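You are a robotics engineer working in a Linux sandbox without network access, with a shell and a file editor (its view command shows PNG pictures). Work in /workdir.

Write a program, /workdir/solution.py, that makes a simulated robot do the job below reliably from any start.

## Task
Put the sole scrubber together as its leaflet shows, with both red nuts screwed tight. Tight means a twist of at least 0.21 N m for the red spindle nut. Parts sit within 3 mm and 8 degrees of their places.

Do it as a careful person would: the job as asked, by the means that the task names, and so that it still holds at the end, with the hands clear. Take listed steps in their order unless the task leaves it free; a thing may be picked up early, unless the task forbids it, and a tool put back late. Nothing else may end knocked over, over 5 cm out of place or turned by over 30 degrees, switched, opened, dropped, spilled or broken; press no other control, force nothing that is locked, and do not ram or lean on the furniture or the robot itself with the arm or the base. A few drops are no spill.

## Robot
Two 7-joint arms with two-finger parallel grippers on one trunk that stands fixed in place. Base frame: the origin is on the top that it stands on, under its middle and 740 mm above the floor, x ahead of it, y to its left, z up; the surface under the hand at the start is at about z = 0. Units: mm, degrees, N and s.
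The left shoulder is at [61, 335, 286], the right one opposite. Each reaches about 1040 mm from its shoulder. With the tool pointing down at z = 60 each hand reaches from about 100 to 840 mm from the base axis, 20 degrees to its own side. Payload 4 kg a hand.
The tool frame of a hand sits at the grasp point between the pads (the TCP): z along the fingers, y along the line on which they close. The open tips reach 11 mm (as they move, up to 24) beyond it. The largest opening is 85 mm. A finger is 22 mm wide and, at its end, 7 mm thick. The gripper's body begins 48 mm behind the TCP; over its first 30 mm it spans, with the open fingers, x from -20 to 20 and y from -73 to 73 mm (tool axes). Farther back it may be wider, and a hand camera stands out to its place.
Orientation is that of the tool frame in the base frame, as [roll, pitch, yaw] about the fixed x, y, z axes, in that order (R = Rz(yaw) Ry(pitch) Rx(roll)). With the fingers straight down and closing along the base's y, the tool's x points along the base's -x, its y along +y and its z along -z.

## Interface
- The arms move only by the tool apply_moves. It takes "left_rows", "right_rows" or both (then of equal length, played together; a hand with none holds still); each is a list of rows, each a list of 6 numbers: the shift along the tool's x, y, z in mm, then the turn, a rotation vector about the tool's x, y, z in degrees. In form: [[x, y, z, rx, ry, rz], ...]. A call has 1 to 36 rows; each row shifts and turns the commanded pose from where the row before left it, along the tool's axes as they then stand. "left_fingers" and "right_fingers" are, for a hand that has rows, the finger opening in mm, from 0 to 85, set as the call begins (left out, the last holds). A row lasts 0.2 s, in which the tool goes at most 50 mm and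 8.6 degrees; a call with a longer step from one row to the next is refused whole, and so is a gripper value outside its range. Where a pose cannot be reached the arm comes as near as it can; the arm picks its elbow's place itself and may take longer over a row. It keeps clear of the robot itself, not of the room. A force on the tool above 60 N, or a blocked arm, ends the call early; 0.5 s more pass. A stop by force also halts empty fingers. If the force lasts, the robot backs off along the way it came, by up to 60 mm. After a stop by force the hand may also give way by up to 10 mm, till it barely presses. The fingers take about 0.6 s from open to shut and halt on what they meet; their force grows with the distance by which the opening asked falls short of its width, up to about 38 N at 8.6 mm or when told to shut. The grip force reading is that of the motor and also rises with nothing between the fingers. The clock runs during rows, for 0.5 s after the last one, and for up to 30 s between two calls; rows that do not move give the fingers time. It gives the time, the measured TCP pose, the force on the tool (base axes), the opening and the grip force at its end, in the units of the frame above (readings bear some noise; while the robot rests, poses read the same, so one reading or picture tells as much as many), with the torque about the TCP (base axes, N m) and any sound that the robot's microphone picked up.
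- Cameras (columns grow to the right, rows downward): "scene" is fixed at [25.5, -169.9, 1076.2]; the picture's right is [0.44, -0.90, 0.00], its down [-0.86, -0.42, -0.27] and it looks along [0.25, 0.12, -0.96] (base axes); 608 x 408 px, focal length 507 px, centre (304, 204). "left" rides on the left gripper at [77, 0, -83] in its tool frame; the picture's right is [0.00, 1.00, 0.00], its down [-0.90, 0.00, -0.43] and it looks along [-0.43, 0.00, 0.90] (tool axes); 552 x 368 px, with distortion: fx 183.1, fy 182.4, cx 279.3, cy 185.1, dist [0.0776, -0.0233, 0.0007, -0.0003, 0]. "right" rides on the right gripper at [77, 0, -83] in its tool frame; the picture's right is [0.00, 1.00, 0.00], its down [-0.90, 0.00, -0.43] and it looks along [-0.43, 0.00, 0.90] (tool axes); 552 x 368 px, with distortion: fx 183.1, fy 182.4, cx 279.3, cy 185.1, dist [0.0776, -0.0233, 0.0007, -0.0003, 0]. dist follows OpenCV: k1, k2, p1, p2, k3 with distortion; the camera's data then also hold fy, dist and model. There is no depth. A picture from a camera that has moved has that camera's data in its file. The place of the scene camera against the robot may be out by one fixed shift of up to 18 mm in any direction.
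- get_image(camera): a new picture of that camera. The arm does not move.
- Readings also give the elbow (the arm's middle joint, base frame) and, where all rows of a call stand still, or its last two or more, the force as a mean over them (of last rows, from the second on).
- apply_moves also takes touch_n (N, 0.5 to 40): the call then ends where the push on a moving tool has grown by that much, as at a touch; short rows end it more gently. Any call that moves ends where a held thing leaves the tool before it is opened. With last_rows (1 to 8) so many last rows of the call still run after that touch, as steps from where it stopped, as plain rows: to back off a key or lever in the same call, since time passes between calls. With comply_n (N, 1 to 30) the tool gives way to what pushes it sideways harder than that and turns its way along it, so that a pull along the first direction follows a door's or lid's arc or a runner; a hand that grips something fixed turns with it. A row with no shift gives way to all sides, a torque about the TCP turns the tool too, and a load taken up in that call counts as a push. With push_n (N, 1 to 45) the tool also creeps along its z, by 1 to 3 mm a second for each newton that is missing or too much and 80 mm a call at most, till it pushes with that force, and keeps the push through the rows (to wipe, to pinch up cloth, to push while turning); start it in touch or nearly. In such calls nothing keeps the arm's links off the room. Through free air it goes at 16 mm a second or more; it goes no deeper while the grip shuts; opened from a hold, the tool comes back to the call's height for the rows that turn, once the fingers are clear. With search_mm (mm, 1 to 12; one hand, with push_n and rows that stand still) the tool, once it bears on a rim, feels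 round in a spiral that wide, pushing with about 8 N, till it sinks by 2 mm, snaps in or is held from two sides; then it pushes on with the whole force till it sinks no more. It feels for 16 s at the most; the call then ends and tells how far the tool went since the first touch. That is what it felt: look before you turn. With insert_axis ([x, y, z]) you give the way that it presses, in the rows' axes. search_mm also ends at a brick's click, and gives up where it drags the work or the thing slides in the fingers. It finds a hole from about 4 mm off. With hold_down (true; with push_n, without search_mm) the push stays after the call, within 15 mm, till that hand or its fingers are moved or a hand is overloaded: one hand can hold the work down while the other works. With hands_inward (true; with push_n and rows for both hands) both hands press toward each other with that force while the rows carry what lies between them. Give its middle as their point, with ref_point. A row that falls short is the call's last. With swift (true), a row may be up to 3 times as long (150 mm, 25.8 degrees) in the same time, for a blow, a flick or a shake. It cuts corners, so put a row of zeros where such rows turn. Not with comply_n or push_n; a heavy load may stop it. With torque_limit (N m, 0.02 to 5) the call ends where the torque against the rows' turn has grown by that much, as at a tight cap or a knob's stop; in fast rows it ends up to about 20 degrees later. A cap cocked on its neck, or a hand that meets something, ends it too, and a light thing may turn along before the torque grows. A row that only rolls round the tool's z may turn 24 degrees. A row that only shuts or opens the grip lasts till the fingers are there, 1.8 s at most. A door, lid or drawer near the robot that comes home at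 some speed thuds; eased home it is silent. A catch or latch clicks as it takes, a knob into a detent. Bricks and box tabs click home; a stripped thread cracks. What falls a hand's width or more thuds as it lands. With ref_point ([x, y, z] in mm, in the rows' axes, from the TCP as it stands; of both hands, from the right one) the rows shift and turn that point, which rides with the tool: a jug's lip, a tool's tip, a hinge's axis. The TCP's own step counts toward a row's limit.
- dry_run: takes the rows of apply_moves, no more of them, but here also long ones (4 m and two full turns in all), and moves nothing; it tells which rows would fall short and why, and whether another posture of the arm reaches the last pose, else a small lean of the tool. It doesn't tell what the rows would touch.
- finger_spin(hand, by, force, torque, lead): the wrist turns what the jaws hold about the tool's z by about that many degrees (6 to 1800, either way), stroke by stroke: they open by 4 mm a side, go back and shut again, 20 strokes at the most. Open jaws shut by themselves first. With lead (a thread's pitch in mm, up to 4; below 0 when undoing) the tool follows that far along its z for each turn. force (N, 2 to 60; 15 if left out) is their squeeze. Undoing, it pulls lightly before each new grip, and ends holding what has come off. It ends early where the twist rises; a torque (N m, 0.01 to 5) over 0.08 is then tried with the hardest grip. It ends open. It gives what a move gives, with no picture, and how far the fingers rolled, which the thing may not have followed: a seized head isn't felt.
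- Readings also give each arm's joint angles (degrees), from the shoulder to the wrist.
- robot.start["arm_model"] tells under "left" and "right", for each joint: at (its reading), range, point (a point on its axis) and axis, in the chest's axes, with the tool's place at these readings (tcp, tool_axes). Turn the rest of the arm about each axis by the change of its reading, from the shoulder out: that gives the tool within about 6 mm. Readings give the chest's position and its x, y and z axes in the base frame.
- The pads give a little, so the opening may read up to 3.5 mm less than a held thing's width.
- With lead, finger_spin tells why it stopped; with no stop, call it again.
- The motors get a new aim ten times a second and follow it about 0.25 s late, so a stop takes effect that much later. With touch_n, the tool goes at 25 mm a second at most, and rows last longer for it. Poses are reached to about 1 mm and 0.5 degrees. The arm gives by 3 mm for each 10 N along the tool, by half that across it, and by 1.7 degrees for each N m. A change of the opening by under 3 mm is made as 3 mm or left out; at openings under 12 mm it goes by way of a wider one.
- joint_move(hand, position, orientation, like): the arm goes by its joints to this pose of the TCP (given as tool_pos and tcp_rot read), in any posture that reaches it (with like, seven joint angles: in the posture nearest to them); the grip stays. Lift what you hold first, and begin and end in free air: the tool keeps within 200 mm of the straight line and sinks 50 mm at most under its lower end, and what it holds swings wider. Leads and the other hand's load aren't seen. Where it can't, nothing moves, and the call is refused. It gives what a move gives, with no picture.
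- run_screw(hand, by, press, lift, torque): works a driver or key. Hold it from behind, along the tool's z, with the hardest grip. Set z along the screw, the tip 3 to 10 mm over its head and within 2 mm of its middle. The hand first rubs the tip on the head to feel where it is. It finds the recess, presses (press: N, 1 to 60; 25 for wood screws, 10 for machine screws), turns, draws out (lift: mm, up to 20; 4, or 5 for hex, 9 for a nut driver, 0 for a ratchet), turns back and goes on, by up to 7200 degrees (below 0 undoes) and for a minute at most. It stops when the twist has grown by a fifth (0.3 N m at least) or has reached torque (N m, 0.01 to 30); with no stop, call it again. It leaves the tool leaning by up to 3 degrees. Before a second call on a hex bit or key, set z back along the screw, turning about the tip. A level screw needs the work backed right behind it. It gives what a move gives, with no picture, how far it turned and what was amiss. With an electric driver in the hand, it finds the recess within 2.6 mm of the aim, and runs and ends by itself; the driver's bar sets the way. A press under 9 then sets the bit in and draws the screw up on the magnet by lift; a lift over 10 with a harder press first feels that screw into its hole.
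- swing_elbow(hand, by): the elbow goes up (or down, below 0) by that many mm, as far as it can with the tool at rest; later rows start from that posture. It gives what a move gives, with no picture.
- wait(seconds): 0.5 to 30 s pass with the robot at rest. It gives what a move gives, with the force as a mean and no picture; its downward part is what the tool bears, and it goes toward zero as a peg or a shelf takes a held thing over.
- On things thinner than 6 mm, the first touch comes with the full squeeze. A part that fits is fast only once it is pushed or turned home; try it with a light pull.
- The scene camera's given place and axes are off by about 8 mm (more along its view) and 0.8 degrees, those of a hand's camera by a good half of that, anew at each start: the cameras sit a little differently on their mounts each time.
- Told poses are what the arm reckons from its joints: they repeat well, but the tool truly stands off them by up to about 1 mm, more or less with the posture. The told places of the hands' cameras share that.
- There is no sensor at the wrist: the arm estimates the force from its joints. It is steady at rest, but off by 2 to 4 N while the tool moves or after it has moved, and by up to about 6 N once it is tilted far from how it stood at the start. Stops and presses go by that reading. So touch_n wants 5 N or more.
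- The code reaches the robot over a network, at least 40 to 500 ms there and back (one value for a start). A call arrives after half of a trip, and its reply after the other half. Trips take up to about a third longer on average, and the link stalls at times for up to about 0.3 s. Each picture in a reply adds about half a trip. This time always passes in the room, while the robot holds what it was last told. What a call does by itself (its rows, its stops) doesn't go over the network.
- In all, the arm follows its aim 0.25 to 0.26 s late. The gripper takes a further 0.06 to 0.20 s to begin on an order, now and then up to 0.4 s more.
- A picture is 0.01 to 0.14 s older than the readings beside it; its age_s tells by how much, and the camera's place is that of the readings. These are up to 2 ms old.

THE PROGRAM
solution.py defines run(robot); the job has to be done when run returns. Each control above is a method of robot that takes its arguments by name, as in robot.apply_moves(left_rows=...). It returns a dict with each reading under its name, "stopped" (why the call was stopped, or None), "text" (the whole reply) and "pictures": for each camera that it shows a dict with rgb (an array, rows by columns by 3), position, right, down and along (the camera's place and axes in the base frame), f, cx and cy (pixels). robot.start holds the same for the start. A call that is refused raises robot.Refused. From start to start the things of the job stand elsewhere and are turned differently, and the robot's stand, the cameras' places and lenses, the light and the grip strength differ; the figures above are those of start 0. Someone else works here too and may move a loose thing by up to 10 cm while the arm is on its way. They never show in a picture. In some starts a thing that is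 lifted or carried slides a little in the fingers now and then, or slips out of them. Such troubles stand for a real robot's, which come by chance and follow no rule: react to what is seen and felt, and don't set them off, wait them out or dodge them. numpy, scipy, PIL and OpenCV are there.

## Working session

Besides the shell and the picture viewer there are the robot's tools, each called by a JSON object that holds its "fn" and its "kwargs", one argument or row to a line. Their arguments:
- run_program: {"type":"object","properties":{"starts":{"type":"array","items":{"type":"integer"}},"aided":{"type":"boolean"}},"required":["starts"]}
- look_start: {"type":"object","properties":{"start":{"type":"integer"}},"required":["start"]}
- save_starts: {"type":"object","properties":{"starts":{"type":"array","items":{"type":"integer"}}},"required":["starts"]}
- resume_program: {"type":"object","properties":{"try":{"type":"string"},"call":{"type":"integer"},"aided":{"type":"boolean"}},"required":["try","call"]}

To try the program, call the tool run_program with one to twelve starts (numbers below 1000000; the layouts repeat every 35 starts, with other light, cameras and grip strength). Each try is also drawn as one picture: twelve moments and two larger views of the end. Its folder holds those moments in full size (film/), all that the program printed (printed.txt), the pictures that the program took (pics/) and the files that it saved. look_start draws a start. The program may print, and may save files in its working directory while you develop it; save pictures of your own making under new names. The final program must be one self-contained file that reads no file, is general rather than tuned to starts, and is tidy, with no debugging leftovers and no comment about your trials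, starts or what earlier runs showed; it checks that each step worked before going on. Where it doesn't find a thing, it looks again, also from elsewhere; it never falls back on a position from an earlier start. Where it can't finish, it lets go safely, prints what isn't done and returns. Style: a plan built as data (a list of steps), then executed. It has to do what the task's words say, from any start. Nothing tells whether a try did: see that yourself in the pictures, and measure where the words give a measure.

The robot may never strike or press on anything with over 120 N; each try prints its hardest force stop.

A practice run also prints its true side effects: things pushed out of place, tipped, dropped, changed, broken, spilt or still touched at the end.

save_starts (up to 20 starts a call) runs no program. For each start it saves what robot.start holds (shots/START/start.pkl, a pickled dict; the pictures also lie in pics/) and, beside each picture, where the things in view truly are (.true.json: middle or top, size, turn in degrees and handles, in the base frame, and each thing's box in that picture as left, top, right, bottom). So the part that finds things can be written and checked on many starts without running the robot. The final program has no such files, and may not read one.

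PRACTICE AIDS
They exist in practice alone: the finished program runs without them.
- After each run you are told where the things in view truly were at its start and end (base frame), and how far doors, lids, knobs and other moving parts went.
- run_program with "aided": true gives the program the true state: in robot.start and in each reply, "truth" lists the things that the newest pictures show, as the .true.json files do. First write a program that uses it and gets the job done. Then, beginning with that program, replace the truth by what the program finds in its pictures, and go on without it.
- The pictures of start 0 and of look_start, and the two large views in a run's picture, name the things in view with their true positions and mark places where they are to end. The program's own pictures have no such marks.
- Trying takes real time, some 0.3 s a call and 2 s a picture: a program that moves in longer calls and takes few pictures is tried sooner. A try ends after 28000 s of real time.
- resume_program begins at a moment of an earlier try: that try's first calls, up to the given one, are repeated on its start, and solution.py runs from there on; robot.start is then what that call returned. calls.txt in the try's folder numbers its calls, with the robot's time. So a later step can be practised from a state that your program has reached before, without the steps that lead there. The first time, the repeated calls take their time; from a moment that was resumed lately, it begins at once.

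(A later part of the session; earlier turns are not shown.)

{"fn": "run_program", "kwargs": {
  "starts": [35,42,44,45,47,49,50,51,52,53,54,41],
  "aided": true
}}

```text
start 35: the program ran to its end; ended at 3617 s after 1096 calls; force stops 0; side effects: none; picture: runs/036_start35/film.png
truly, at the start (base frame, mm): black brush ring middle [160.0, -18.0, 9.0], turned 155.0 degrees; blue brush ring middle [486.0, 230.0, 9.0], turned -63.0 degrees; white brush ring middle [392.0, 217.0, 9.0], turned -172.0 degrees; flange middle [310.0, 187.0, 5.0], turned 133.0 degrees; flange middle [213.0, 321.0, 5.0], turned 146.0 degrees; splash guard middle [421.0, 327.0, 31.0], turned 48.0 degrees; black brush ring middle [375.0, -239.0, 9.0], turned 120.0 degrees; blue brush ring middle [399.0, -371.0, 9.0], turned -150.0 degrees; white brush ring middle [293.0, -33.0, 9.0], turned 20.0 degrees; flange middle [265.0, -346.0, 5.0], turned 140.0 degrees; flange middle [277.0, -210.0, 5.0], turned -52.0 degrees; splash guard middle [525.0, -307.0, 31.0], turned 119.0 degrees; flat sole brush middle [175.0, 174.0, 16.0], turned 141.0 degrees; red spindle nut middle [292.0, 264.0, 7.0], turned 159.0 degrees; red spindle nut middle [263.0, -132.0, 7.0], turned 14.0 degrees; worn stud middle [412.0, 420.0, 133.0], turned -90.0 degrees
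truly, at the end (base frame, mm): black brush ring middle [428.0, -100.0, 74.0], turned 179.0 degrees; blue brush ring middle [522.0, 124.0, 33.0], turned 10.0 degrees; white brush ring middle [392.0, 217.0, 9.0], turned -172.0 degrees; flange middle [402.0, 112.0, 62.0], turned 146.0 degrees; splash guard middle [421.0, 327.0, 31.0], turned 48.0 degrees; black brush ring middle [428.0, 60.0, 74.0], turned -89.0 degrees; blue brush ring middle [428.0, -100.0, 92.0], turned -90.0 degrees; white brush ring middle [293.0, -33.0, 9.0], turned 20.0 degrees; flange middle [265.0, -346.0, 5.0], turned 140.0 degrees; flange middle [428.0, -100.0, 61.0], turned 0.0 degrees; splash guard middle [525.0, -307.0, 31.0], turned 119.0 degrees; flat sole brush middle [428.0, -20.0, 66.0], turned 90.0 degrees; red spindle nut middle [292.0, 264.0, 7.0], turned 159.0 degrees; red spindle nut middle [263.0, -132.0, 7.0], turned 14.0 degrees
Stopped, as the blue ring was not seen where it lay. Not done: [('mount', 'blue ring', 1), ('mount', 'white ring', -1), ('mount', 'white ring', 1), ('mount', 'flange', -1), ('mount', 'flange', 1), ('mount', 'guard', -1), ('mount', 'guard', 1), ('mount', 'nut', -1), ('mount', 'nut', 1)]

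start 42: the program ran to its end; ended at 3745 s after 1198 calls; force stops 0; side effects: none; picture: runs/036_start42/film.png
truly, at the start (base frame, mm): black brush ring middle [567.0, 179.0, 9.0], turned -83.0 degrees; blue brush ring middle [359.0, 210.0, 9.0], turned -108.0 degrees; white brush ring middle [450.0, 164.0, 9.0], turned -82.0 degrees; flange middle [464.0, 290.0, 5.0], turned 86.0 degrees; flange middle [238.0, 182.0, 5.0], turned 101.0 degrees; splash guard middle [356.0, 83.0, 31.0], turned 139.0 degrees; black brush ring middle [535.0, -418.0, 9.0], turned 43.0 degrees; blue brush ring middle [213.0, -306.0, 9.0], turned 0.0 degrees; white brush ring middle [253.0, -54.0, 9.0], turned 8.0 degrees; flange middle [188.0, -214.0, 5.0], turned 39.0 degrees; flange middle [150.0, -139.0, 5.0], turned -170.0 degrees; splash guard middle [348.0, -375.0, 31.0], turned 8.0 degrees; flat sole brush middle [212.0, 59.0, 16.0], turned 78.0 degrees; red spindle nut middle [175.0, 154.0, 7.0], turned -30.0 degrees; red spindle nut middle [276.0, -448.0, 7.0], turned -50.0 degrees; worn stud middle [360.0, 320.0, 133.0], turned -90.0 degrees
truly, at the end (base frame, mm): black brush ring middle [428.0, -40.0, 74.0], turned -2.0 degrees; blue brush ring middle [428.0, -200.0, 92.0], turned 180.0 degrees; white brush ring middle [450.0, 164.0, 9.0], turned -82.0 degrees; flange middle [464.0, 290.0, 5.0], turned 86.0 degrees; splash guard middle [356.0, 83.0, 31.0], turned 139.0 degrees; black brush ring middle [428.0, -200.0, 74.0], turned -179.0 degrees; blue brush ring middle [-25.0, -129.0, 9.0], turned -74.0 degrees; white brush ring middle [253.0, -54.0, 9.0], turned 8.0 degrees; flange middle [520.0, -175.0, 17.0], turned -77.0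 degrees; splash guard middle [348.0, -375.0, 31.0], turned 8.0 degrees; flat sole brush middle [429.0, -120.0, 66.0], turned 89.0 degrees; red spindle nut middle [175.0, 154.0, 7.0], turned -30.0 degrees
Stopped, as the blue ring has slipped out of the fingers. Not done: [('mount', 'blue ring', 1), ('mount', 'white ring', -1), ('mount', 'white ring', 1), ('mount', 'flange', -1), ('mount', 'flange', 1), ('mount', 'guard', -1), ('mount', 'guard', 1), ('mount', 'nut', -1), ('mount', 'nut', 1)]

start 44: the program ran to its end; ended at 2931 s after 1114 calls; force stops 0; side effects: none; picture: runs/036_start44/film.png
truly, at the start (base frame, mm): black brush ring middle [394.0, 141.0, 9.0], turned 82.0 degrees; blue brush ring middle [484.0, 136.0, 9.0], turned -87.0 degrees; white brush ring middle [562.0, 233.0, 9.0], turned -51.0 degrees; flange middle [421.0, 235.0, 5.0], turned -116.0 degrees; flange middle [186.0, 232.0, 5.0], turned -59.0 degrees; splash guard middle [311.0, 245.0, 31.0], turned -165.0 degrees; black brush ring middle [265.0, -339.0, 9.0], turned 180.0 degrees; blue brush ring middle [583.0, -354.0, 9.0], turned -125.0 degrees; white brush ring middle [252.0, -145.0, 9.0], turned -109.0 degrees; flange middle [166.0, -144.0, 5.0], turned 93.0 degrees; flange middle [315.0, -415.0, 5.0], turned 160.0 degrees; splash guard middle [107.0, -210.0, 31.0], turned -80.0 degrees; flat sole brush middle [261.0, 31.0, 16.0], turned 95.0 degrees; red spindle nut middle [250.0, 160.0, 7.0], turned -98.0 degrees; red spindle nut middle [450.0, -431.0, 7.0], turned -86.0 degrees; worn stud middle [412.0, 370.0, 133.0], turned -90.0 degrees
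truly, at the end (base frame, mm): black brush ring middle [428.0, -150.0, 74.0], turned 2.0 degrees; blue brush ring middle [428.0, 10.0, 92.0], turned -89.0 degrees; white brush ring middle [428.0, 10.0, 110.0], turned 0.0 degrees; flange middle [428.0, -150.0, 124.0], turned 179.0 degrees; flange middle [428.0, 10.0, 61.0], turned -90.0 degrees; splash guard middle [428.0, -205.0, 81.0], turned 90.0 degrees; black brush ring middle [428.0, 10.0, 74.0], turned -180.0 degrees; blue brush ring middle [428.0, -150.0, 92.0], turned 0.0 degrees; white brush ring middle [428.0, -150.0, 110.0], turned -90.0 degrees; flange middle [428.0, 10.0, 124.0], turned 90.0 degrees; splash guard middle [428.0, 65.0, 81.0], turned -90.0 degrees; flat sole brush middle [428.0, -70.0, 66.0], turned 89.0 degrees; red spindle nut middle [428.0, 10.0, 142.0], turned -116.0 degrees; red spindle nut middle [428.0, -150.0, 142.0], turned -58.0 degrees
The sole scrubber is put together and both nuts are tight.

start 45: the program ran to its end; ended at 2273 s after 749 calls; force stops 0; side effects: none; picture: runs/036_start45/film.png
truly, at the start (base frame, mm): black brush ring middle [159.0, 289.0, 9.0], turned -149.0 degrees; blue brush ring middle [386.0, 194.0, 9.0], turned 97.0 degrees; white brush ring middle [447.0, 297.0, 9.0], turned 62.0 degrees; flange middle [274.0, 13.0, 5.0], turned -59.0 degrees; flange middle [178.0, 70.0, 5.0], turned 61.0 degrees; splash guard middle [625.0, 269.0, 31.0], turned -96.0 degrees; black brush ring middle [623.0, -275.0, 9.0], turned 53.0 degrees; blue brush ring middle [419.0, -247.0, 9.0], turned 130.0 degrees; white brush ring middle [587.0, -431.0, 9.0], turned -124.0 degrees; flange middle [300.0, -195.0, 5.0], turned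 -115.0 degrees; flange middle [237.0, -333.0, 5.0], turned 158.0 degrees; splash guard middle [423.0, -369.0, 31.0], turned 7.0 degrees; flat sole brush middle [188.0, -217.0, 16.0], turned 63.0 degrees; red spindle nut middle [300.0, 138.0, 7.0], turned 169.0 degrees; red spindle nut middle [232.0, -72.0, 7.0], turned -117.0 degrees; scrubber leaflet middle [627.0, 3.0, 133.0], turned -93.0 degrees
truly, at the end (base frame, mm): black brush ring middle [428.0, 60.0, 74.0], turned -90.0 degrees; blue brush ring middle [524.0, -9.0, 26.0], turned 41.0 degrees; white brush ring middle [447.0, 297.0, 9.0], turned 62.0 degrees; flange middle [321.0, 19.0, 5.0], turned -49.0 degrees; splash guard middle [625.0, 269.0, 31.0], turned -96.0 degrees; black brush ring middle [428.0, -100.0, 74.0], turned -179.0 degrees; blue brush ring middle [428.0, -100.0, 92.0], turned 180.0 degrees; white brush ring middle [587.0, -431.0, 9.0], turned -124.0 degrees; flange middle [237.0, -333.0, 5.0], turned 158.0 degrees; splash guard middle [423.0, -369.0, 31.0], turned 7.0 degrees; flat sole brush middle [428.0, -20.0, 66.0], turned 90.0 degrees; red spindle nut middle [300.0, 138.0, 7.0], turned 169.0 degrees; red spindle nut middle [232.0, -72.0, 7.0], turned -117.0 degrees
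Stopped, as the blue ring was not seen where it lay. Not done: [('mount', 'blue ring', 1), ('mount', 'white ring', -1), ('mount', 'white ring', 1), ('mount', 'flange', -1), ('mount', 'flange', 1), ('mount', 'guard', -1), ('mount', 'guard', 1), ('mount', 'nut', -1), ('mount', 'nut', 1)]

start 47: the program ran to its end; ended at 3081 s after 1177 calls; force stops 0; side effects: none; picture: runs/036_start47/film.png
truly, at the start (base frame, mm): black brush ring middle [226.0, 199.0, 9.0], turned -111.0 degrees; blue brush ring middle [440.0, 254.0, 9.0], turned 66.0 degrees; white brush ring middle [550.0, 274.0, 9.0], turned -60.0 degrees; flange middle [198.0, 285.0, 5.0], turned -174.0 degrees; flange middle [296.0, 102.0, 5.0], turned -160.0 degrees; splash guard middle [366.0, 263.0, 31.0], turned -9.0 degrees; black brush ring middle [322.0, -376.0, 9.0], turned 72.0 degrees; blue brush ring middle [512.0, -415.0, 9.0], turned -48.0 degrees; white brush ring middle [156.0, -115.0, 9.0], turned 15.0 degrees; flange middle [285.0, -7.0, 5.0], turned -92.0 degrees; flange middle [155.0, -29.0, 5.0], turned 119.0 degrees; splash guard middle [274.0, -263.0, 31.0], turned -163.0 degrees; flat sole brush middle [406.0, -261.0, 16.0], turned -120.0 degrees; red spindle nut middle [391.0, 164.0, 7.0], turned 140.0 degrees; red spindle nut middle [546.0, -295.0, 7.0], turned -133.0 degrees; scrubber leaflet middle [623.0, -25.0, 133.0], turned -91.0 degrees
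truly, at the end (base frame, mm): black brush ring middle [428.0, 60.0, 74.0], turned 91.0 degrees; blue brush ring middle [428.0, -100.0, 92.0], turned 1.0 degrees; white brush ring middle [428.0, -100.0, 110.0], turned 4.0 degrees; flange middle [428.0, 60.0, 61.0], turned 91.0 degrees; flange middle [428.0, -100.0, 124.0], turned 0.0 degrees; splash guard middle [315.0, -76.0, 7.0], turned 0.0 degrees; black brush ring middle [428.0, -101.0, 74.0], turned 90.0 degrees; blue brush ring middle [428.0, 60.0, 92.0], turned 89.0 degrees; white brush ring middle [428.0, 60.0, 110.0], turned -91.0 degrees; flange middle [428.0, 59.0, 124.0], turned -90.0 degrees; splash guard middle [428.0, -155.0, 81.0], turned -90.0 degrees; flat sole brush middle [428.0, -21.0, 66.0], turned 90.0 degrees; red spindle nut middle [391.0, 164.0, 7.0], turned 140.0 degrees; red spindle nut middle [546.0, -295.0, 7.0], turned -133.0 degrees
Stopped, as the tool did not arrive: it fell short. Not done: [('mount', 'guard', 1), ('mount', 'nut', -1), ('mount', 'nut', 1)]

start 49: the program ran to its end; ended at 584 s after 206 calls; force stops 0; side effects: none; picture: runs/036_start49/film.png
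truly, at the start (base frame, mm): black brush ring middle [274.0, -55.0, 9.0], turned 91.0 degrees; blue brush ring middle [466.0, 212.0, 9.0], turned -60.0 degrees; white brush ring middle [410.0, 298.0, 9.0], turned 170.0 degrees; flange middle [162.0, 170.0, 5.0], turned -154.0 degrees; flange middle [186.0, 265.0, 5.0], turned 133.0 degrees; splash guard middle [348.0, 174.0, 31.0], turned -153.0 degrees; black brush ring middle [391.0, -401.0, 9.0], turned -125.0 degrees; blue brush ring middle [442.0, -302.0, 9.0], turned -1.0 degrees; white brush ring middle [290.0, -141.0, 9.0], turned -83.0 degrees; flange middle [169.0, -23.0, 5.0], turned -111.0 degrees; flange middle [217.0, -374.0, 5.0], turned -4.0 degrees; splash guard middle [323.0, -233.0, 31.0], turned -171.0 degrees; flat sole brush middle [140.0, -149.0, 16.0], turned -153.0 degrees; red spindle nut middle [263.0, 32.0, 7.0], turned -40.0 degrees; red spindle nut middle [191.0, -240.0, 7.0], turned -54.0 degrees; scrubber leaflet middle [634.0, 1.0, 133.0], turned -90.0 degrees
truly, at the end (base frame, mm): black brush ring middle [274.0, -55.0, 9.0], turned 91.0 degrees; blue brush ring middle [466.0, 212.0, 9.0], turned -60.0 degrees; white brush ring middle [410.0, 298.0, 9.0], turned 170.0 degrees; flange middle [428.0, 60.0, 61.0], turned 180.0 degrees; flange middle [186.0, 265.0, 5.0], turned 133.0 degrees; splash guard middle [348.0, 174.0, 31.0], turned -153.0 degrees; black brush ring middle [391.0, -401.0, 9.0], turned -125.0 degrees; blue brush ring middle [442.0, -302.0, 9.0], turned -1.0 degrees; white brush ring middle [290.0, -141.0, 9.0], turned -83.0 degrees; flange middle [428.0, -100.0, 61.0], turned -91.0 degrees; flange middle [217.0, -374.0, 5.0], turned -4.0 degrees;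 splash guard middle [323.0, -233.0, 31.0], turned -171.0 degrees; flat sole brush middle [73.0, -6.0, 16.0], turned -177.0 degrees; red spindle nut middle [263.0, 32.0, 7.0], turned -40.0 degrees; red spindle nut middle [191.0, -240.0, 7.0], turned -54.0 degrees
Stopped, as no brush was found within reach. Not done: [('mount', 'brush', 0), ('mount', 'black ring', -1), ('mount', 'black ring', 1), ('mount', 'blue ring', -1), ('mount', 'blue ring', 1), ('mount', 'white ring', -1), ('mount', 'white ring', 1), ('mount', 'flange', -1), ('mount', 'flange', 1), ('mount', 'guard', -1), ('mount', 'guard', 1), ('mount', 'nut', -1), ('mount', 'nut', 1)]

start 50: the program ran to its end; ended at 2707 s after 1076 calls; force stops 0; side effects: none; picture: runs/036_start50/film.png
truly, at the start (base frame, mm): black brush ring middle [207.0, 237.0, 9.0], turned -81.0 degrees; blue brush ring middle [459.0, 210.0, 9.0], turned -150.0 degrees; white brush ring middle [463.0, 371.0, 9.0], turned -141.0 degrees; flange middle [259.0, 13.0, 5.0], turned -16.0 degrees; flange middle [362.0, 177.0, 5.0], turned 26.0 degrees; splash guard middle [190.0, 111.0, 31.0], turned -46.0 degrees; black brush ring middle [478.0, -205.0, 9.0], turned -105.0 degrees; blue brush ring middle [213.0, -336.0, 9.0], turned 40.0 degrees; white brush ring middle [284.0, -217.0, 9.0], turned 39.0 degrees; flange middle [572.0, -325.0, 5.0], turned -27.0 degrees; flange middle [201.0, -236.0, 5.0], turned -123.0 degrees; splash guard middle [393.0, -397.0, 31.0], turned 112.0 degrees; flat sole brush middle [216.0, -98.0, 16.0], turned 124.0 degrees; red spindle nut middle [325.0, -1.0, 7.0], turned -67.0 degrees; red spindle nut middle [398.0, -257.0, 7.0], turned 140.0 degrees; scrubber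 leaflet middle [632.0, -20.0, 133.0], turned -90.0 degrees
truly, at the end (base frame, mm): black brush ring middle [428.0, -100.0, 74.0], turned -90.0 degrees; blue brush ring middle [428.0, -100.0, 92.0], turned 180.0 degrees; white brush ring middle [428.0, 60.0, 110.0], turned 179.0 degrees; flange middle [428.0, -100.0, 124.0], turned 90.0 degrees; splash guard middle [428.0, 115.0, 81.0], turned -90.0 degrees; black brush ring middle [428.0, 60.0, 74.0], turned 0.0 degrees; blue brush ring middle [428.0, 60.0, 92.0], turned 91.0 degrees; white brush ring middle [428.0, -101.0, 110.0], turned 0.0 degrees; flange middle [428.0, 60.0, 124.0], turned -179.0 degrees; splash guard middle [428.0, -155.0, 81.0], turned 90.0 degrees; flat sole brush middle [428.0, -21.0, 66.0], turned 90.0 degrees; red spindle nut middle [428.0, 60.0, 142.0], turned -102.0 degrees; red spindle nut middle [428.0, -100.0, 142.0], turned 173.0 degrees
The sole scrubber is put together and both nuts are tight.

start 51: the program ran to its end; ended at 3358 s after 1030 calls; force stops 0; side effects: none; picture: runs/036_start51/film.png
truly, at the start (base frame, mm): black brush ring middle [455.0, 231.0, 9.0], turned -91.0 degrees; blue brush ring middle [280.0, 115.0, 9.0], turned -70.0 degrees; white brush ring middle [426.0, 318.0, 9.0], turned 163.0 degrees; flange middle [125.0, -88.0, 5.0], turned 167.0 degrees; flange middle [159.0, 121.0, 5.0], turned 11.0 degrees; splash guard middle [276.0, 293.0, 31.0], turned -33.0 degrees; black brush ring middle [530.0, -266.0, 9.0], turned -121.0 degrees; blue brush ring middle [470.0, -362.0, 9.0], turned -59.0 degrees; white brush ring middle [222.0, -90.0, 9.0], turned 100.0 degrees; flange middle [259.0, 17.0, 5.0],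 turned -166.0 degrees; flange middle [389.0, -328.0, 5.0], turned 49.0 degrees; splash guard middle [119.0, -160.0, 31.0], turned -74.0 degrees; flat sole brush middle [353.0, -230.0, 16.0], turned -132.0 degrees; red spindle nut middle [348.0, 287.0, 7.0], turned 128.0 degrees; red spindle nut middle [203.0, -191.0, 7.0], turned -23.0 degrees; scrubber leaflet middle [623.0, 8.0, 133.0], turned -93.0 degrees
truly, at the end (base frame, mm): black brush ring middle [299.0, 270.0, 27.0], turned -83.0 degrees; blue brush ring middle [276.0, 114.0, 9.0], turned -68.0 degrees; white brush ring middle [426.0, 318.0, 9.0], turned 163.0 degrees; flange middle [164.0, -107.0, 5.0], turned 127.0 degrees; flange middle [229.0, 93.0, 5.0], turned -31.0 degrees; splash guard middle [276.0, 293.0, 31.0], turned -33.0 degrees; black brush ring middle [428.0, -50.0, 74.0], turned -1.0 degrees; blue brush ring middle [470.0, -362.0, 9.0], turned -59.0 degrees; white brush ring middle [222.0, -90.0, 9.0], turned 100.0 degrees; flange middle [428.0, 109.0, 61.0], turned 90.0 degrees; splash guard middle [119.0, -160.0, 31.0], turned -74.0 degrees; flat sole brush middle [428.0, 30.0, 66.0], turned 90.0 degrees; red spindle nut middle [348.0, 287.0, 7.0], turned 128.0 degrees; red spindle nut middle [203.0, -191.0, 7.0], turned -23.0 degrees
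Stopped, as the black ring was not seen where it lay. Not done: [('mount', 'black ring', 1), ('mount', 'blue ring', -1), ('mount', 'blue ring', 1), ('mount', 'white ring', -1), ('mount', 'white ring', 1), ('mount', 'flange', -1), ('mount', 'flange', 1), ('mount', 'guard', -1), ('mount', 'guard', 1), ('mount', 'nut', -1), ('mount', 'nut', 1)]

start 52: the program ran to its end; ended at 3404 s after 1269 calls; force stops 0; side effects: none; picture: runs/036_start52/film.png
truly, at the start (base frame, mm): black brush ring middle [282.0, 141.0, 9.0], turned 102.0 degrees; blue brush ring middle [410.0, 156.0, 9.0], turned 101.0 degrees; white brush ring middle [327.0, 276.0, 9.0], turned -17.0 degrees; flange middle [220.0, 245.0, 5.0], turned 146.0 degrees; flange middle [191.0, 82.0, 5.0], turned -139.0 degrees; splash guard middle [579.0, 198.0, 31.0], turned 43.0 degrees; black brush ring middle [540.0, -362.0, 9.0], turned 109.0 degrees; blue brush ring middle [376.0, -377.0, 9.0], turned 49.0 degrees; white brush ring middle [268.0, -302.0, 9.0], turned -140.0 degrees; flange middle [265.0, -455.0, 5.0], turned 131.0 degrees; flange middle [384.0, -277.0, 5.0], turned -143.0 degrees; splash guard middle [134.0, -237.0, 31.0], turned 119.0 degrees; flat sole brush middle [224.0, -133.0, 16.0], turned -5.0 degrees; red spindle nut middle [160.0, -45.0, 7.0], turned 99.0 degrees; scrubber leaflet middle [582.0, -70.0, 133.0], turned -90.0 degrees; worn stud middle [362.0, 370.0, 133.0], turned -90.0 degrees
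truly, at the end (base frame, mm): black brush ring middle [378.0, 10.0, 74.0], turned 90.0 degrees; blue brush ring middle [378.0, -150.0, 92.0], turned 179.0 degrees; white brush ring middle [378.0, 10.0, 110.0], turned 1.0 degrees; flange middle [378.0, -150.0, 124.0], turned -92.0 degrees; splash guard middle [378.0, 65.0, 81.0], turned 90.0 degrees; black brush ring middle [378.0, -150.0, 74.0], turned 89.0 degrees; blue brush ring middle [378.0, 10.0, 92.0], turned 180.0 degrees; white brush ring middle [378.0, -150.0, 110.0], turned -91.0 degrees; flange middle [378.0, 10.0, 124.0], turned 179.0 degrees; splash guard middle [378.0, -206.0, 81.0], turned -90.0 degrees; flat sole brush middle [379.0, -69.0, 70.0], turned 90.0 degrees; red spindle nut middle [378.0, 10.0, 142.0], turned -8.0 degrees; red spindle nut middle [378.0, -150.0, 142.0], turned -41.0 degrees
The sole scrubber is put together and both nuts are tight.

start 53: the program ran to its end; ended at 3096 s after 1092 calls; force stops 0; side effects: none; picture: runs/036_start53/film.png
truly, at the start (base frame, mm): black brush ring middle [274.0, 168.0, 9.0], turned 36.0 degrees; blue brush ring middle [373.0, 263.0, 9.0], turned -64.0 degrees; white brush ring middle [619.0, 219.0, 9.0], turned -47.0 degrees; flange middle [228.0, -37.0, 5.0], turned -25.0 degrees; flange middle [169.0, 165.0, 5.0], turned -112.0 degrees; splash guard middle [144.0, 242.0, 31.0], turned -63.0 degrees; black brush ring middle [415.0, -321.0, 9.0], turned 46.0 degrees; blue brush ring middle [572.0, -430.0, 9.0], turned 20.0 degrees; white brush ring middle [318.0, -269.0, 9.0], turned 124.0 degrees; flange middle [218.0, -257.0, 5.0], turned 64.0 degrees; flange middle [379.0, -462.0, 5.0], turned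 -96.0 degrees; splash guard middle [195.0, -452.0, 31.0], turned 82.0 degrees; flat sole brush middle [126.0, -220.0, 16.0], turned 174.0 degrees; red spindle nut middle [143.0, 28.0, 7.0], turned -123.0 degrees; red spindle nut middle [214.0, -384.0, 7.0], turned 158.0 degrees; scrubber leaflet middle [582.0, -70.0, 133.0], turned -90.0 degrees
truly, at the end (base frame, mm): black brush ring middle [378.0, 10.0, 74.0], turned 90.0 degrees; blue brush ring middle [378.0, 10.0, 92.0], turned -91.0 degrees; white brush ring middle [378.0, 10.0, 110.0], turned 89.0 degrees; flange middle [378.0, 10.0, 124.0], turned -90.0 degrees; splash guard middle [378.0, 65.0, 81.0], turned -90.0 degrees; black brush ring middle [378.0, -150.0, 74.0], turned -1.0 degrees; blue brush ring middle [378.0, -150.0, 92.0], turned 91.0 degrees; white brush ring middle [378.0, -150.0, 110.0], turned 91.0 degrees; flange middle [378.0, -151.0, 124.0], turned 180.0 degrees; splash guard middle [378.0, -206.0, 81.0], turned 90.0 degrees; flat sole brush middle [378.0, -70.0, 66.0], turned 89.0 degrees; red spindle nut middle [378.0, -150.0, 142.0], turned 27.0 degrees; red spindle nut middle [378.0, 10.0, 142.0], turned -173.0 degrees
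The sole scrubber is put together and both nuts are tight.

start 54: the program ran to its end; ended at 6321 s after 1974 calls; force stops 0; side effects: none; picture: runs/036_start54/film.png
truly, at the start (base frame, mm): black brush ring middle [261.0, 130.0, 9.0], turned 8.0 degrees; blue brush ring middle [471.0, 85.0, 9.0], turned 174.0 degrees; white brush ring middle [489.0, 177.0, 9.0], turned 51.0 degrees; flange middle [126.0, -54.0, 5.0], turned -6.0 degrees; flange middle [259.0, 29.0, 5.0], turned -159.0 degrees; splash guard middle [288.0, -169.0, 31.0], turned -23.0 degrees; black brush ring middle [534.0, -475.0, 9.0], turned -26.0 degrees; blue brush ring middle [437.0, -454.0, 9.0], turned -20.0 degrees; white brush ring middle [123.0, -194.0, 9.0], turned -44.0 degrees; flange middle [388.0, -337.0, 5.0], turned -75.0 degrees; flange middle [321.0, -432.0, 5.0], turned -88.0 degrees; splash guard middle [132.0, -414.0, 31.0], turned -96.0 degrees; flat sole brush middle [103.0, 131.0, 16.0], turned -13.0 degrees; red spindle nut middle [306.0, -78.0, 7.0], turned 118.0 degrees; red spindle nut middle [474.0, -372.0, 7.0], turned 131.0 degrees; scrubber leaflet middle [619.0, -150.0, 133.0], turned -90.0 degrees
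truly, at the end (base frame, mm): black brush ring middle [428.0, -40.0, 74.0], turned 90.0 degrees; blue brush ring middle [428.0, -200.0, 92.0], turned 180.0 degrees; white brush ring middle [469.0, -65.0, 78.0], turned 111.0 degrees; flange middle [297.0, -80.0, 5.0], turned 118.0 degrees; flange middle [257.0, 30.0, 5.0], turned -158.0 degrees; splash guard middle [312.0, -189.0, 9.0], turned 169.0 degrees; black brush ring middle [428.0, -200.0, 74.0], turned -89.0 degrees; blue brush ring middle [428.0, -40.0, 92.0], turned 0.0 degrees; white brush ring middle [428.0, -200.0, 110.0], turned 0.0 degrees; flange middle [428.0, -40.0, 61.0], turned 0.0 degrees; splash guard middle [132.0, -414.0, 31.0], turned -96.0 degrees; flat sole brush middle [427.0, -120.0, 66.0], turned -90.0 degrees; red spindle nut middle [319.0, -43.0, 7.0], turned 108.0 degrees; red spindle nut middle [474.0, -372.0, 7.0], turned 131.0 degrees
Stopped, as no white ring was found within reach. Not done: [('mount', 'white ring', 1), ('mount', 'flange', -1), ('mount', 'flange', 1), ('mount', 'guard', -1), ('mount', 'guard', 1), ('mount', 'nut', -1), ('mount', 'nut', 1)]

start 41: the program ran to its end; ended at 5651 s after 1792 calls; force stops 0; side effects: none; picture: runs/036_start41/film.png
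truly, at the start (base frame, mm): black brush ring middle [142.0, 200.0, 9.0], turned 9.0 degrees; blue brush ring middle [451.0, 253.0, 9.0], turned 77.0 degrees; white brush ring middle [551.0, 278.0, 9.0], turned 104.0 degrees; flange middle [194.0, 89.0, 5.0], turned -67.0 degrees; flange middle [245.0, 160.0, 5.0], turned -104.0 degrees; splash guard middle [334.0, 235.0, 31.0], turned 149.0 degrees; black brush ring middle [257.0, -247.0, 9.0], turned -36.0 degrees; blue brush ring middle [383.0, -416.0, 9.0], turned -48.0 degrees; white brush ring middle [537.0, -329.0, 9.0], turned -17.0 degrees; flange middle [287.0, -44.0, 5.0], turned 81.0 degrees; flange middle [357.0, -309.0, 5.0], turned 57.0 degrees; splash guard middle [158.0, -187.0, 31.0], turned -136.0 degrees; flat sole brush middle [189.0, -12.0, 16.0], turned -19.0 degrees; red spindle nut middle [280.0, 45.0, 7.0], turned 165.0 degrees; red spindle nut middle [449.0, -220.0, 7.0], turned 104.0 degrees; worn stud middle [412.0, 420.0, 133.0], turned -90.0 degrees
truly, at the end (base frame, mm): black brush ring middle [428.0, -100.0, 74.0], turned 180.0 degrees; blue brush ring middle [428.0, -100.0, 92.0], turned -1.0 degrees; white brush ring middle [428.0, 59.0, 110.0], turned -1.0 degrees; flange middle [428.0, 60.0, 61.0], turned -179.0 degrees; splash guard middle [334.0, 235.0, 31.0], turned 149.0 degrees; black brush ring middle [428.0, 60.0, 74.0], turned -91.0 degrees; blue brush ring middle [428.0, 60.0, 92.0], turned 0.0 degrees; white brush ring middle [428.0, -100.0, 110.0], turned 0.0 degrees; flange middle [428.0, -101.0, 124.0], turned 180.0 degrees; flange middle [239.0, -492.0, 20.0], turned -169.0 degrees; splash guard middle [158.0, -187.0, 31.0], turned -136.0 degrees;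 flat sole brush middle [427.0, -20.0, 66.0], turned -90.0 degrees; red spindle nut middle [193.0, 85.0, 7.0], turned -131.0 degrees; red spindle nut middle [449.0, -220.0, 7.0], turned 104.0 degrees
Stopped, as no flange was found within reach. Not done: [('mount', 'flange', 1), ('mount', 'guard', -1), ('mount', 'guard', 1), ('mount', 'nut', -1), ('mount', 'nut', 1)]
```

```bash
cd /workdir; ls; wc -l src/*.py; cat mk.sh; cat src/a_head.py
```

```text
dev
lg.sh
mk.sh
mont.py
pics
runs
shots
solution.py
src
start0
tt.py
viz
  177 src/a_head.py
  217 src/b_camera.py
  299 src/c_parts.py
   63 src/d_arm.py
  125 src/e_map.py
  137 src/f_hand.py
  316 src/g_plan.py
  330 src/h_job.py
 1664 total
#!/bin/sh
cd /workdir
if [ "$1" = final ]; then cat src/[a-h]_*.py > solution.py; else cat src/[a-h]_*.py dev/hooks.py dev/rec.py > solution.py; fi
python -m pyflakes solution.py 2>/dev/null; python -c "import solution"; rm -f log.txt
"""Put the sole scrubber together as its leaflet shows.

The hand cameras survey the bench, are calibrated on the housing, and yield the parts and a
height map of all that stands in the way.  PLAN is then executed step by step: for each step a
part, an arm and a grasp are chosen that keep clear of the map, and the result is checked.
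Lengths are in mm and angles in degrees; the bench top is at z = 0.
"""
from contextlib import suppress
from dataclasses import dataclass, field
from functools import cache, cached_property
from itertools import product

import cv2
import numpy as np
from scipy import ndimage
from scipy.optimize import least_squares
from scipy.spatial.transform import Rotation

# ---------------------------------------------------------------- the kit and its leaflet

PLAN = [  # (action, part, side of the housing: -1 right, 0 middle, +1 left)
    ("mount", "flange", -1), ("mount", "flange", 1), ("mount", "brush", 0),
    ("mount", "black ring", -1), ("mount", "black ring", 1),
    ("mount", "blue ring", -1), ("mount", "blue ring", 1),
    ("mount", "white ring", -1), ("mount", "white ring", 1),
    ("mount", "flange", -1), ("mount", "flange", 1),
    ("mount", "guard", -1), ("mount", "guard", 1),
    ("mount", "nut", -1), ("tighten", "nut", -1),
    ("mount", "nut", 1), ("tighten", "nut", 1),
]


@dataclass(frozen=True)
class Kind:
    slabs: tuple  # from its foot up: half sizes along its own x and y, and the height of each slab's top
    period: float  # the turn after which it fits again; 0 if it fits at any turn
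    width: float  # between the pads, which close along its y
    floor: float  # height of the fingertips over its foot when it is held
    falls: tuple = ()  # the other ways in which it can lie, as turns about its own axes

    @property
    def rests(self):
        """Its orientations on the bench, but for a turn about the upright."""
        turns = {(axis, sign * angle % 360) for axis, angle in self.falls for sign in (1, -1)}
        return [np.eye(3)] + [turn(*fall) for fall in sorted(turns)]

    @cached_property
    def half(self):
        return max(self.slabs)[:2]

    @property
    def height(self):
        return self.slabs[-1][2]

    @property
    def round(self):
        return self.half[0] == self.half[1]

    @property
    def middle(self):
        return np.array([0, 0, self.height / 2])

    @cached_property
    def hull(self):
        """Points whose convex hull is the part's."""
        points, bottom = [], 0.0
        for half_x, half_y, top in self.slabs:
            for z in (bottom, top):
                points += list(circle(half_x, z, 24)[0]) if self.round else product((-half_x, half_x), (-half_y, half_y), [z])
            bottom = top
        return np.array(points)


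RING = Kind(((27.5, 27.5, 18.0),), 90.0, 55.0, 3.0, (("y", 90),))
KINDS = {"flange": Kind(((20.0, 20.0, 9.0),), 90.0, 40.0, 2.0),
         "black ring": RING, "blue ring": RING, "white ring": RING,
         "nut": Kind(((10.0, 10.0, 4.0), (15.0, 15.0, 14.0)), 0.0, 29.0, 4.0, (("y", 90), ("y", 180))),
         "guard": Kind(((45.0, 9.0, 15.0), (45.0, 2.5, 62.0)), 180.0, 4.0, 40.0, (("x", 98), ("y", 90))),
         "brush": Kind(((45.0, 25.0, 12.0), (42.5, 22.5, 32.0)), 180.0, 45.0, 15.0, (("x", 90), ("y", 90), ("y", 180)))}
CELL, LEVEL_STEP = 2.0, 6.0  # of the bench maps
BOARD_Z = 300.0  # how high a leaning board is taken to be

# The housing, in its own frame: x across, y along, origin on the bench under its middle.
DECK_Z, FRAME_Z, COLLAR_Z, SHOULDER_Z, PIN_Z = 50.0, 57.0, 56.0, 122.0, 143.5
THREAD_Z = 135.0  # of a nut's foot as it takes the thread
SPINDLE_Y, SLOT_Y, COLLAR_R, FRAME_WALL = 80.0, 135.0, 16.0, 4.0
FRAMES = [(0.0, 45.7, 25.7), (-SLOT_Y, 45.7, 9.7), (SLOT_Y, 45.7, 9.7)]  # y, inner half sizes
HOUSING_HALF = (72.0, 152.0)
HUB_R, HOLE_HALF = 14.3, 6.5
THREAD_PITCH = 1.25

UP = np.array([0.0, 0.0, 1.0])
HANDS = ("right", "left")
SIDE = {"right": -1, "left": 1}


# ---------------------------------------------------------------- small geometry

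def turn(axis, angle):
    """Rotation matrix about one of the axes 'x', 'y', 'z'."""
    c, s = np.cos(np.radians(angle)), np.sin(np.radians(angle))
    return np.array({"x": [[1, 0, 0], [0, c, -s], [0, s, c]],
                     "y": [[c, 0, s], [0, 1, 0], [-s, 0, c]],
                     "z": [[c, -s, 0], [s, c, 0], [0, 0, 1]]}[axis], float)


def pointing_down(yaw, lean=0.0):
    """Tool axes with the camera looking toward yaw; lean tips the hand about its closing line."""
    return turn("z", yaw) @ np.diag([-1.0, 1.0, -1.0]) @ turn("y", lean)


def wrap(angle, period=360.0):
    return (angle + period / 2) % period - period / 2


def unit(vectors):
    return vectors / np.maximum(np.linalg.norm(vectors, axis=-1, keepdims=True), 1e-9)


@dataclass
class Pose:
    p: np.ndarray
    R: np.ndarray

    @staticmethod
    def flat(x, y, z=0.0, yaw=0.0):
        return Pose(np.array([x, y, z], float), turn("z", yaw))

    @property
    def yaw(self):
        return np.degrees(np.arctan2(self.R[1, 0], self.R[0, 0]))

    @property
    def upright(self):
        """Whether a part in this pose stands level on its foot."""
        return bool(self.R[2, 2] > 0.9999)

    def __call__(self, points):
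        return np.asarray(points) @ self.R.T + self.p

    def __mul__(self, other):
        return Pose(self(other.p), self.R @ other.R)

    def inverse(self):
        return Pose(-self.R.T @ self.p, self.R.T)

    def shifted(self, by):
        return Pose(self.p + by, self.R)

    def step_to(self, other):
        """The shift and the turn (rotation vector), in this pose's own axes, that lead to the other."""
        return np.r_[self.R.T @ (other.p - self.p), Rotation.from_matrix(self.R.T @ other.R).as_rotvec(degrees=True)]

    def nudged(self, step):
        """This pose after a shift and a turn (rotation vector) in its own axes."""
        return self * Pose(np.asarray(step[:3], float), Rotation.from_rotvec(step[3:], degrees=True).as_matrix())


def circle(radius, z, count=32):
    """Points of a level circle and their outward normals."""
    angles = np.linspace(0, 2 * np.pi, count, endpoint=False)
    normals = np.c_[np.cos(angles), np.sin(angles), np.zeros(count)]
    return normals * radius + UP * z, normals


def rectangle(half_x, half_y, z, corner, spacing):
    """Points on the sides of a level rectangle, short of its corners, and their outward normals."""
    points, normals = [], []
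    for normal in np.array([[1.0, 0, 0], [-1, 0, 0], [0, 1, 0], [0, -1, 0]]):
        along = np.cross(UP, normal)
        out, half = abs(normal @ [half_x, half_y, 0]), abs(along @ [half_x, half_y, 0]) - corner
        for offset in np.linspace(-half, half, max(2, int(2 * half / spacing) + 1)):
            points.append(normal * out + along * offset + UP * z)
            normals.append(normal)
    return np.array(points), np.array(normals)
```

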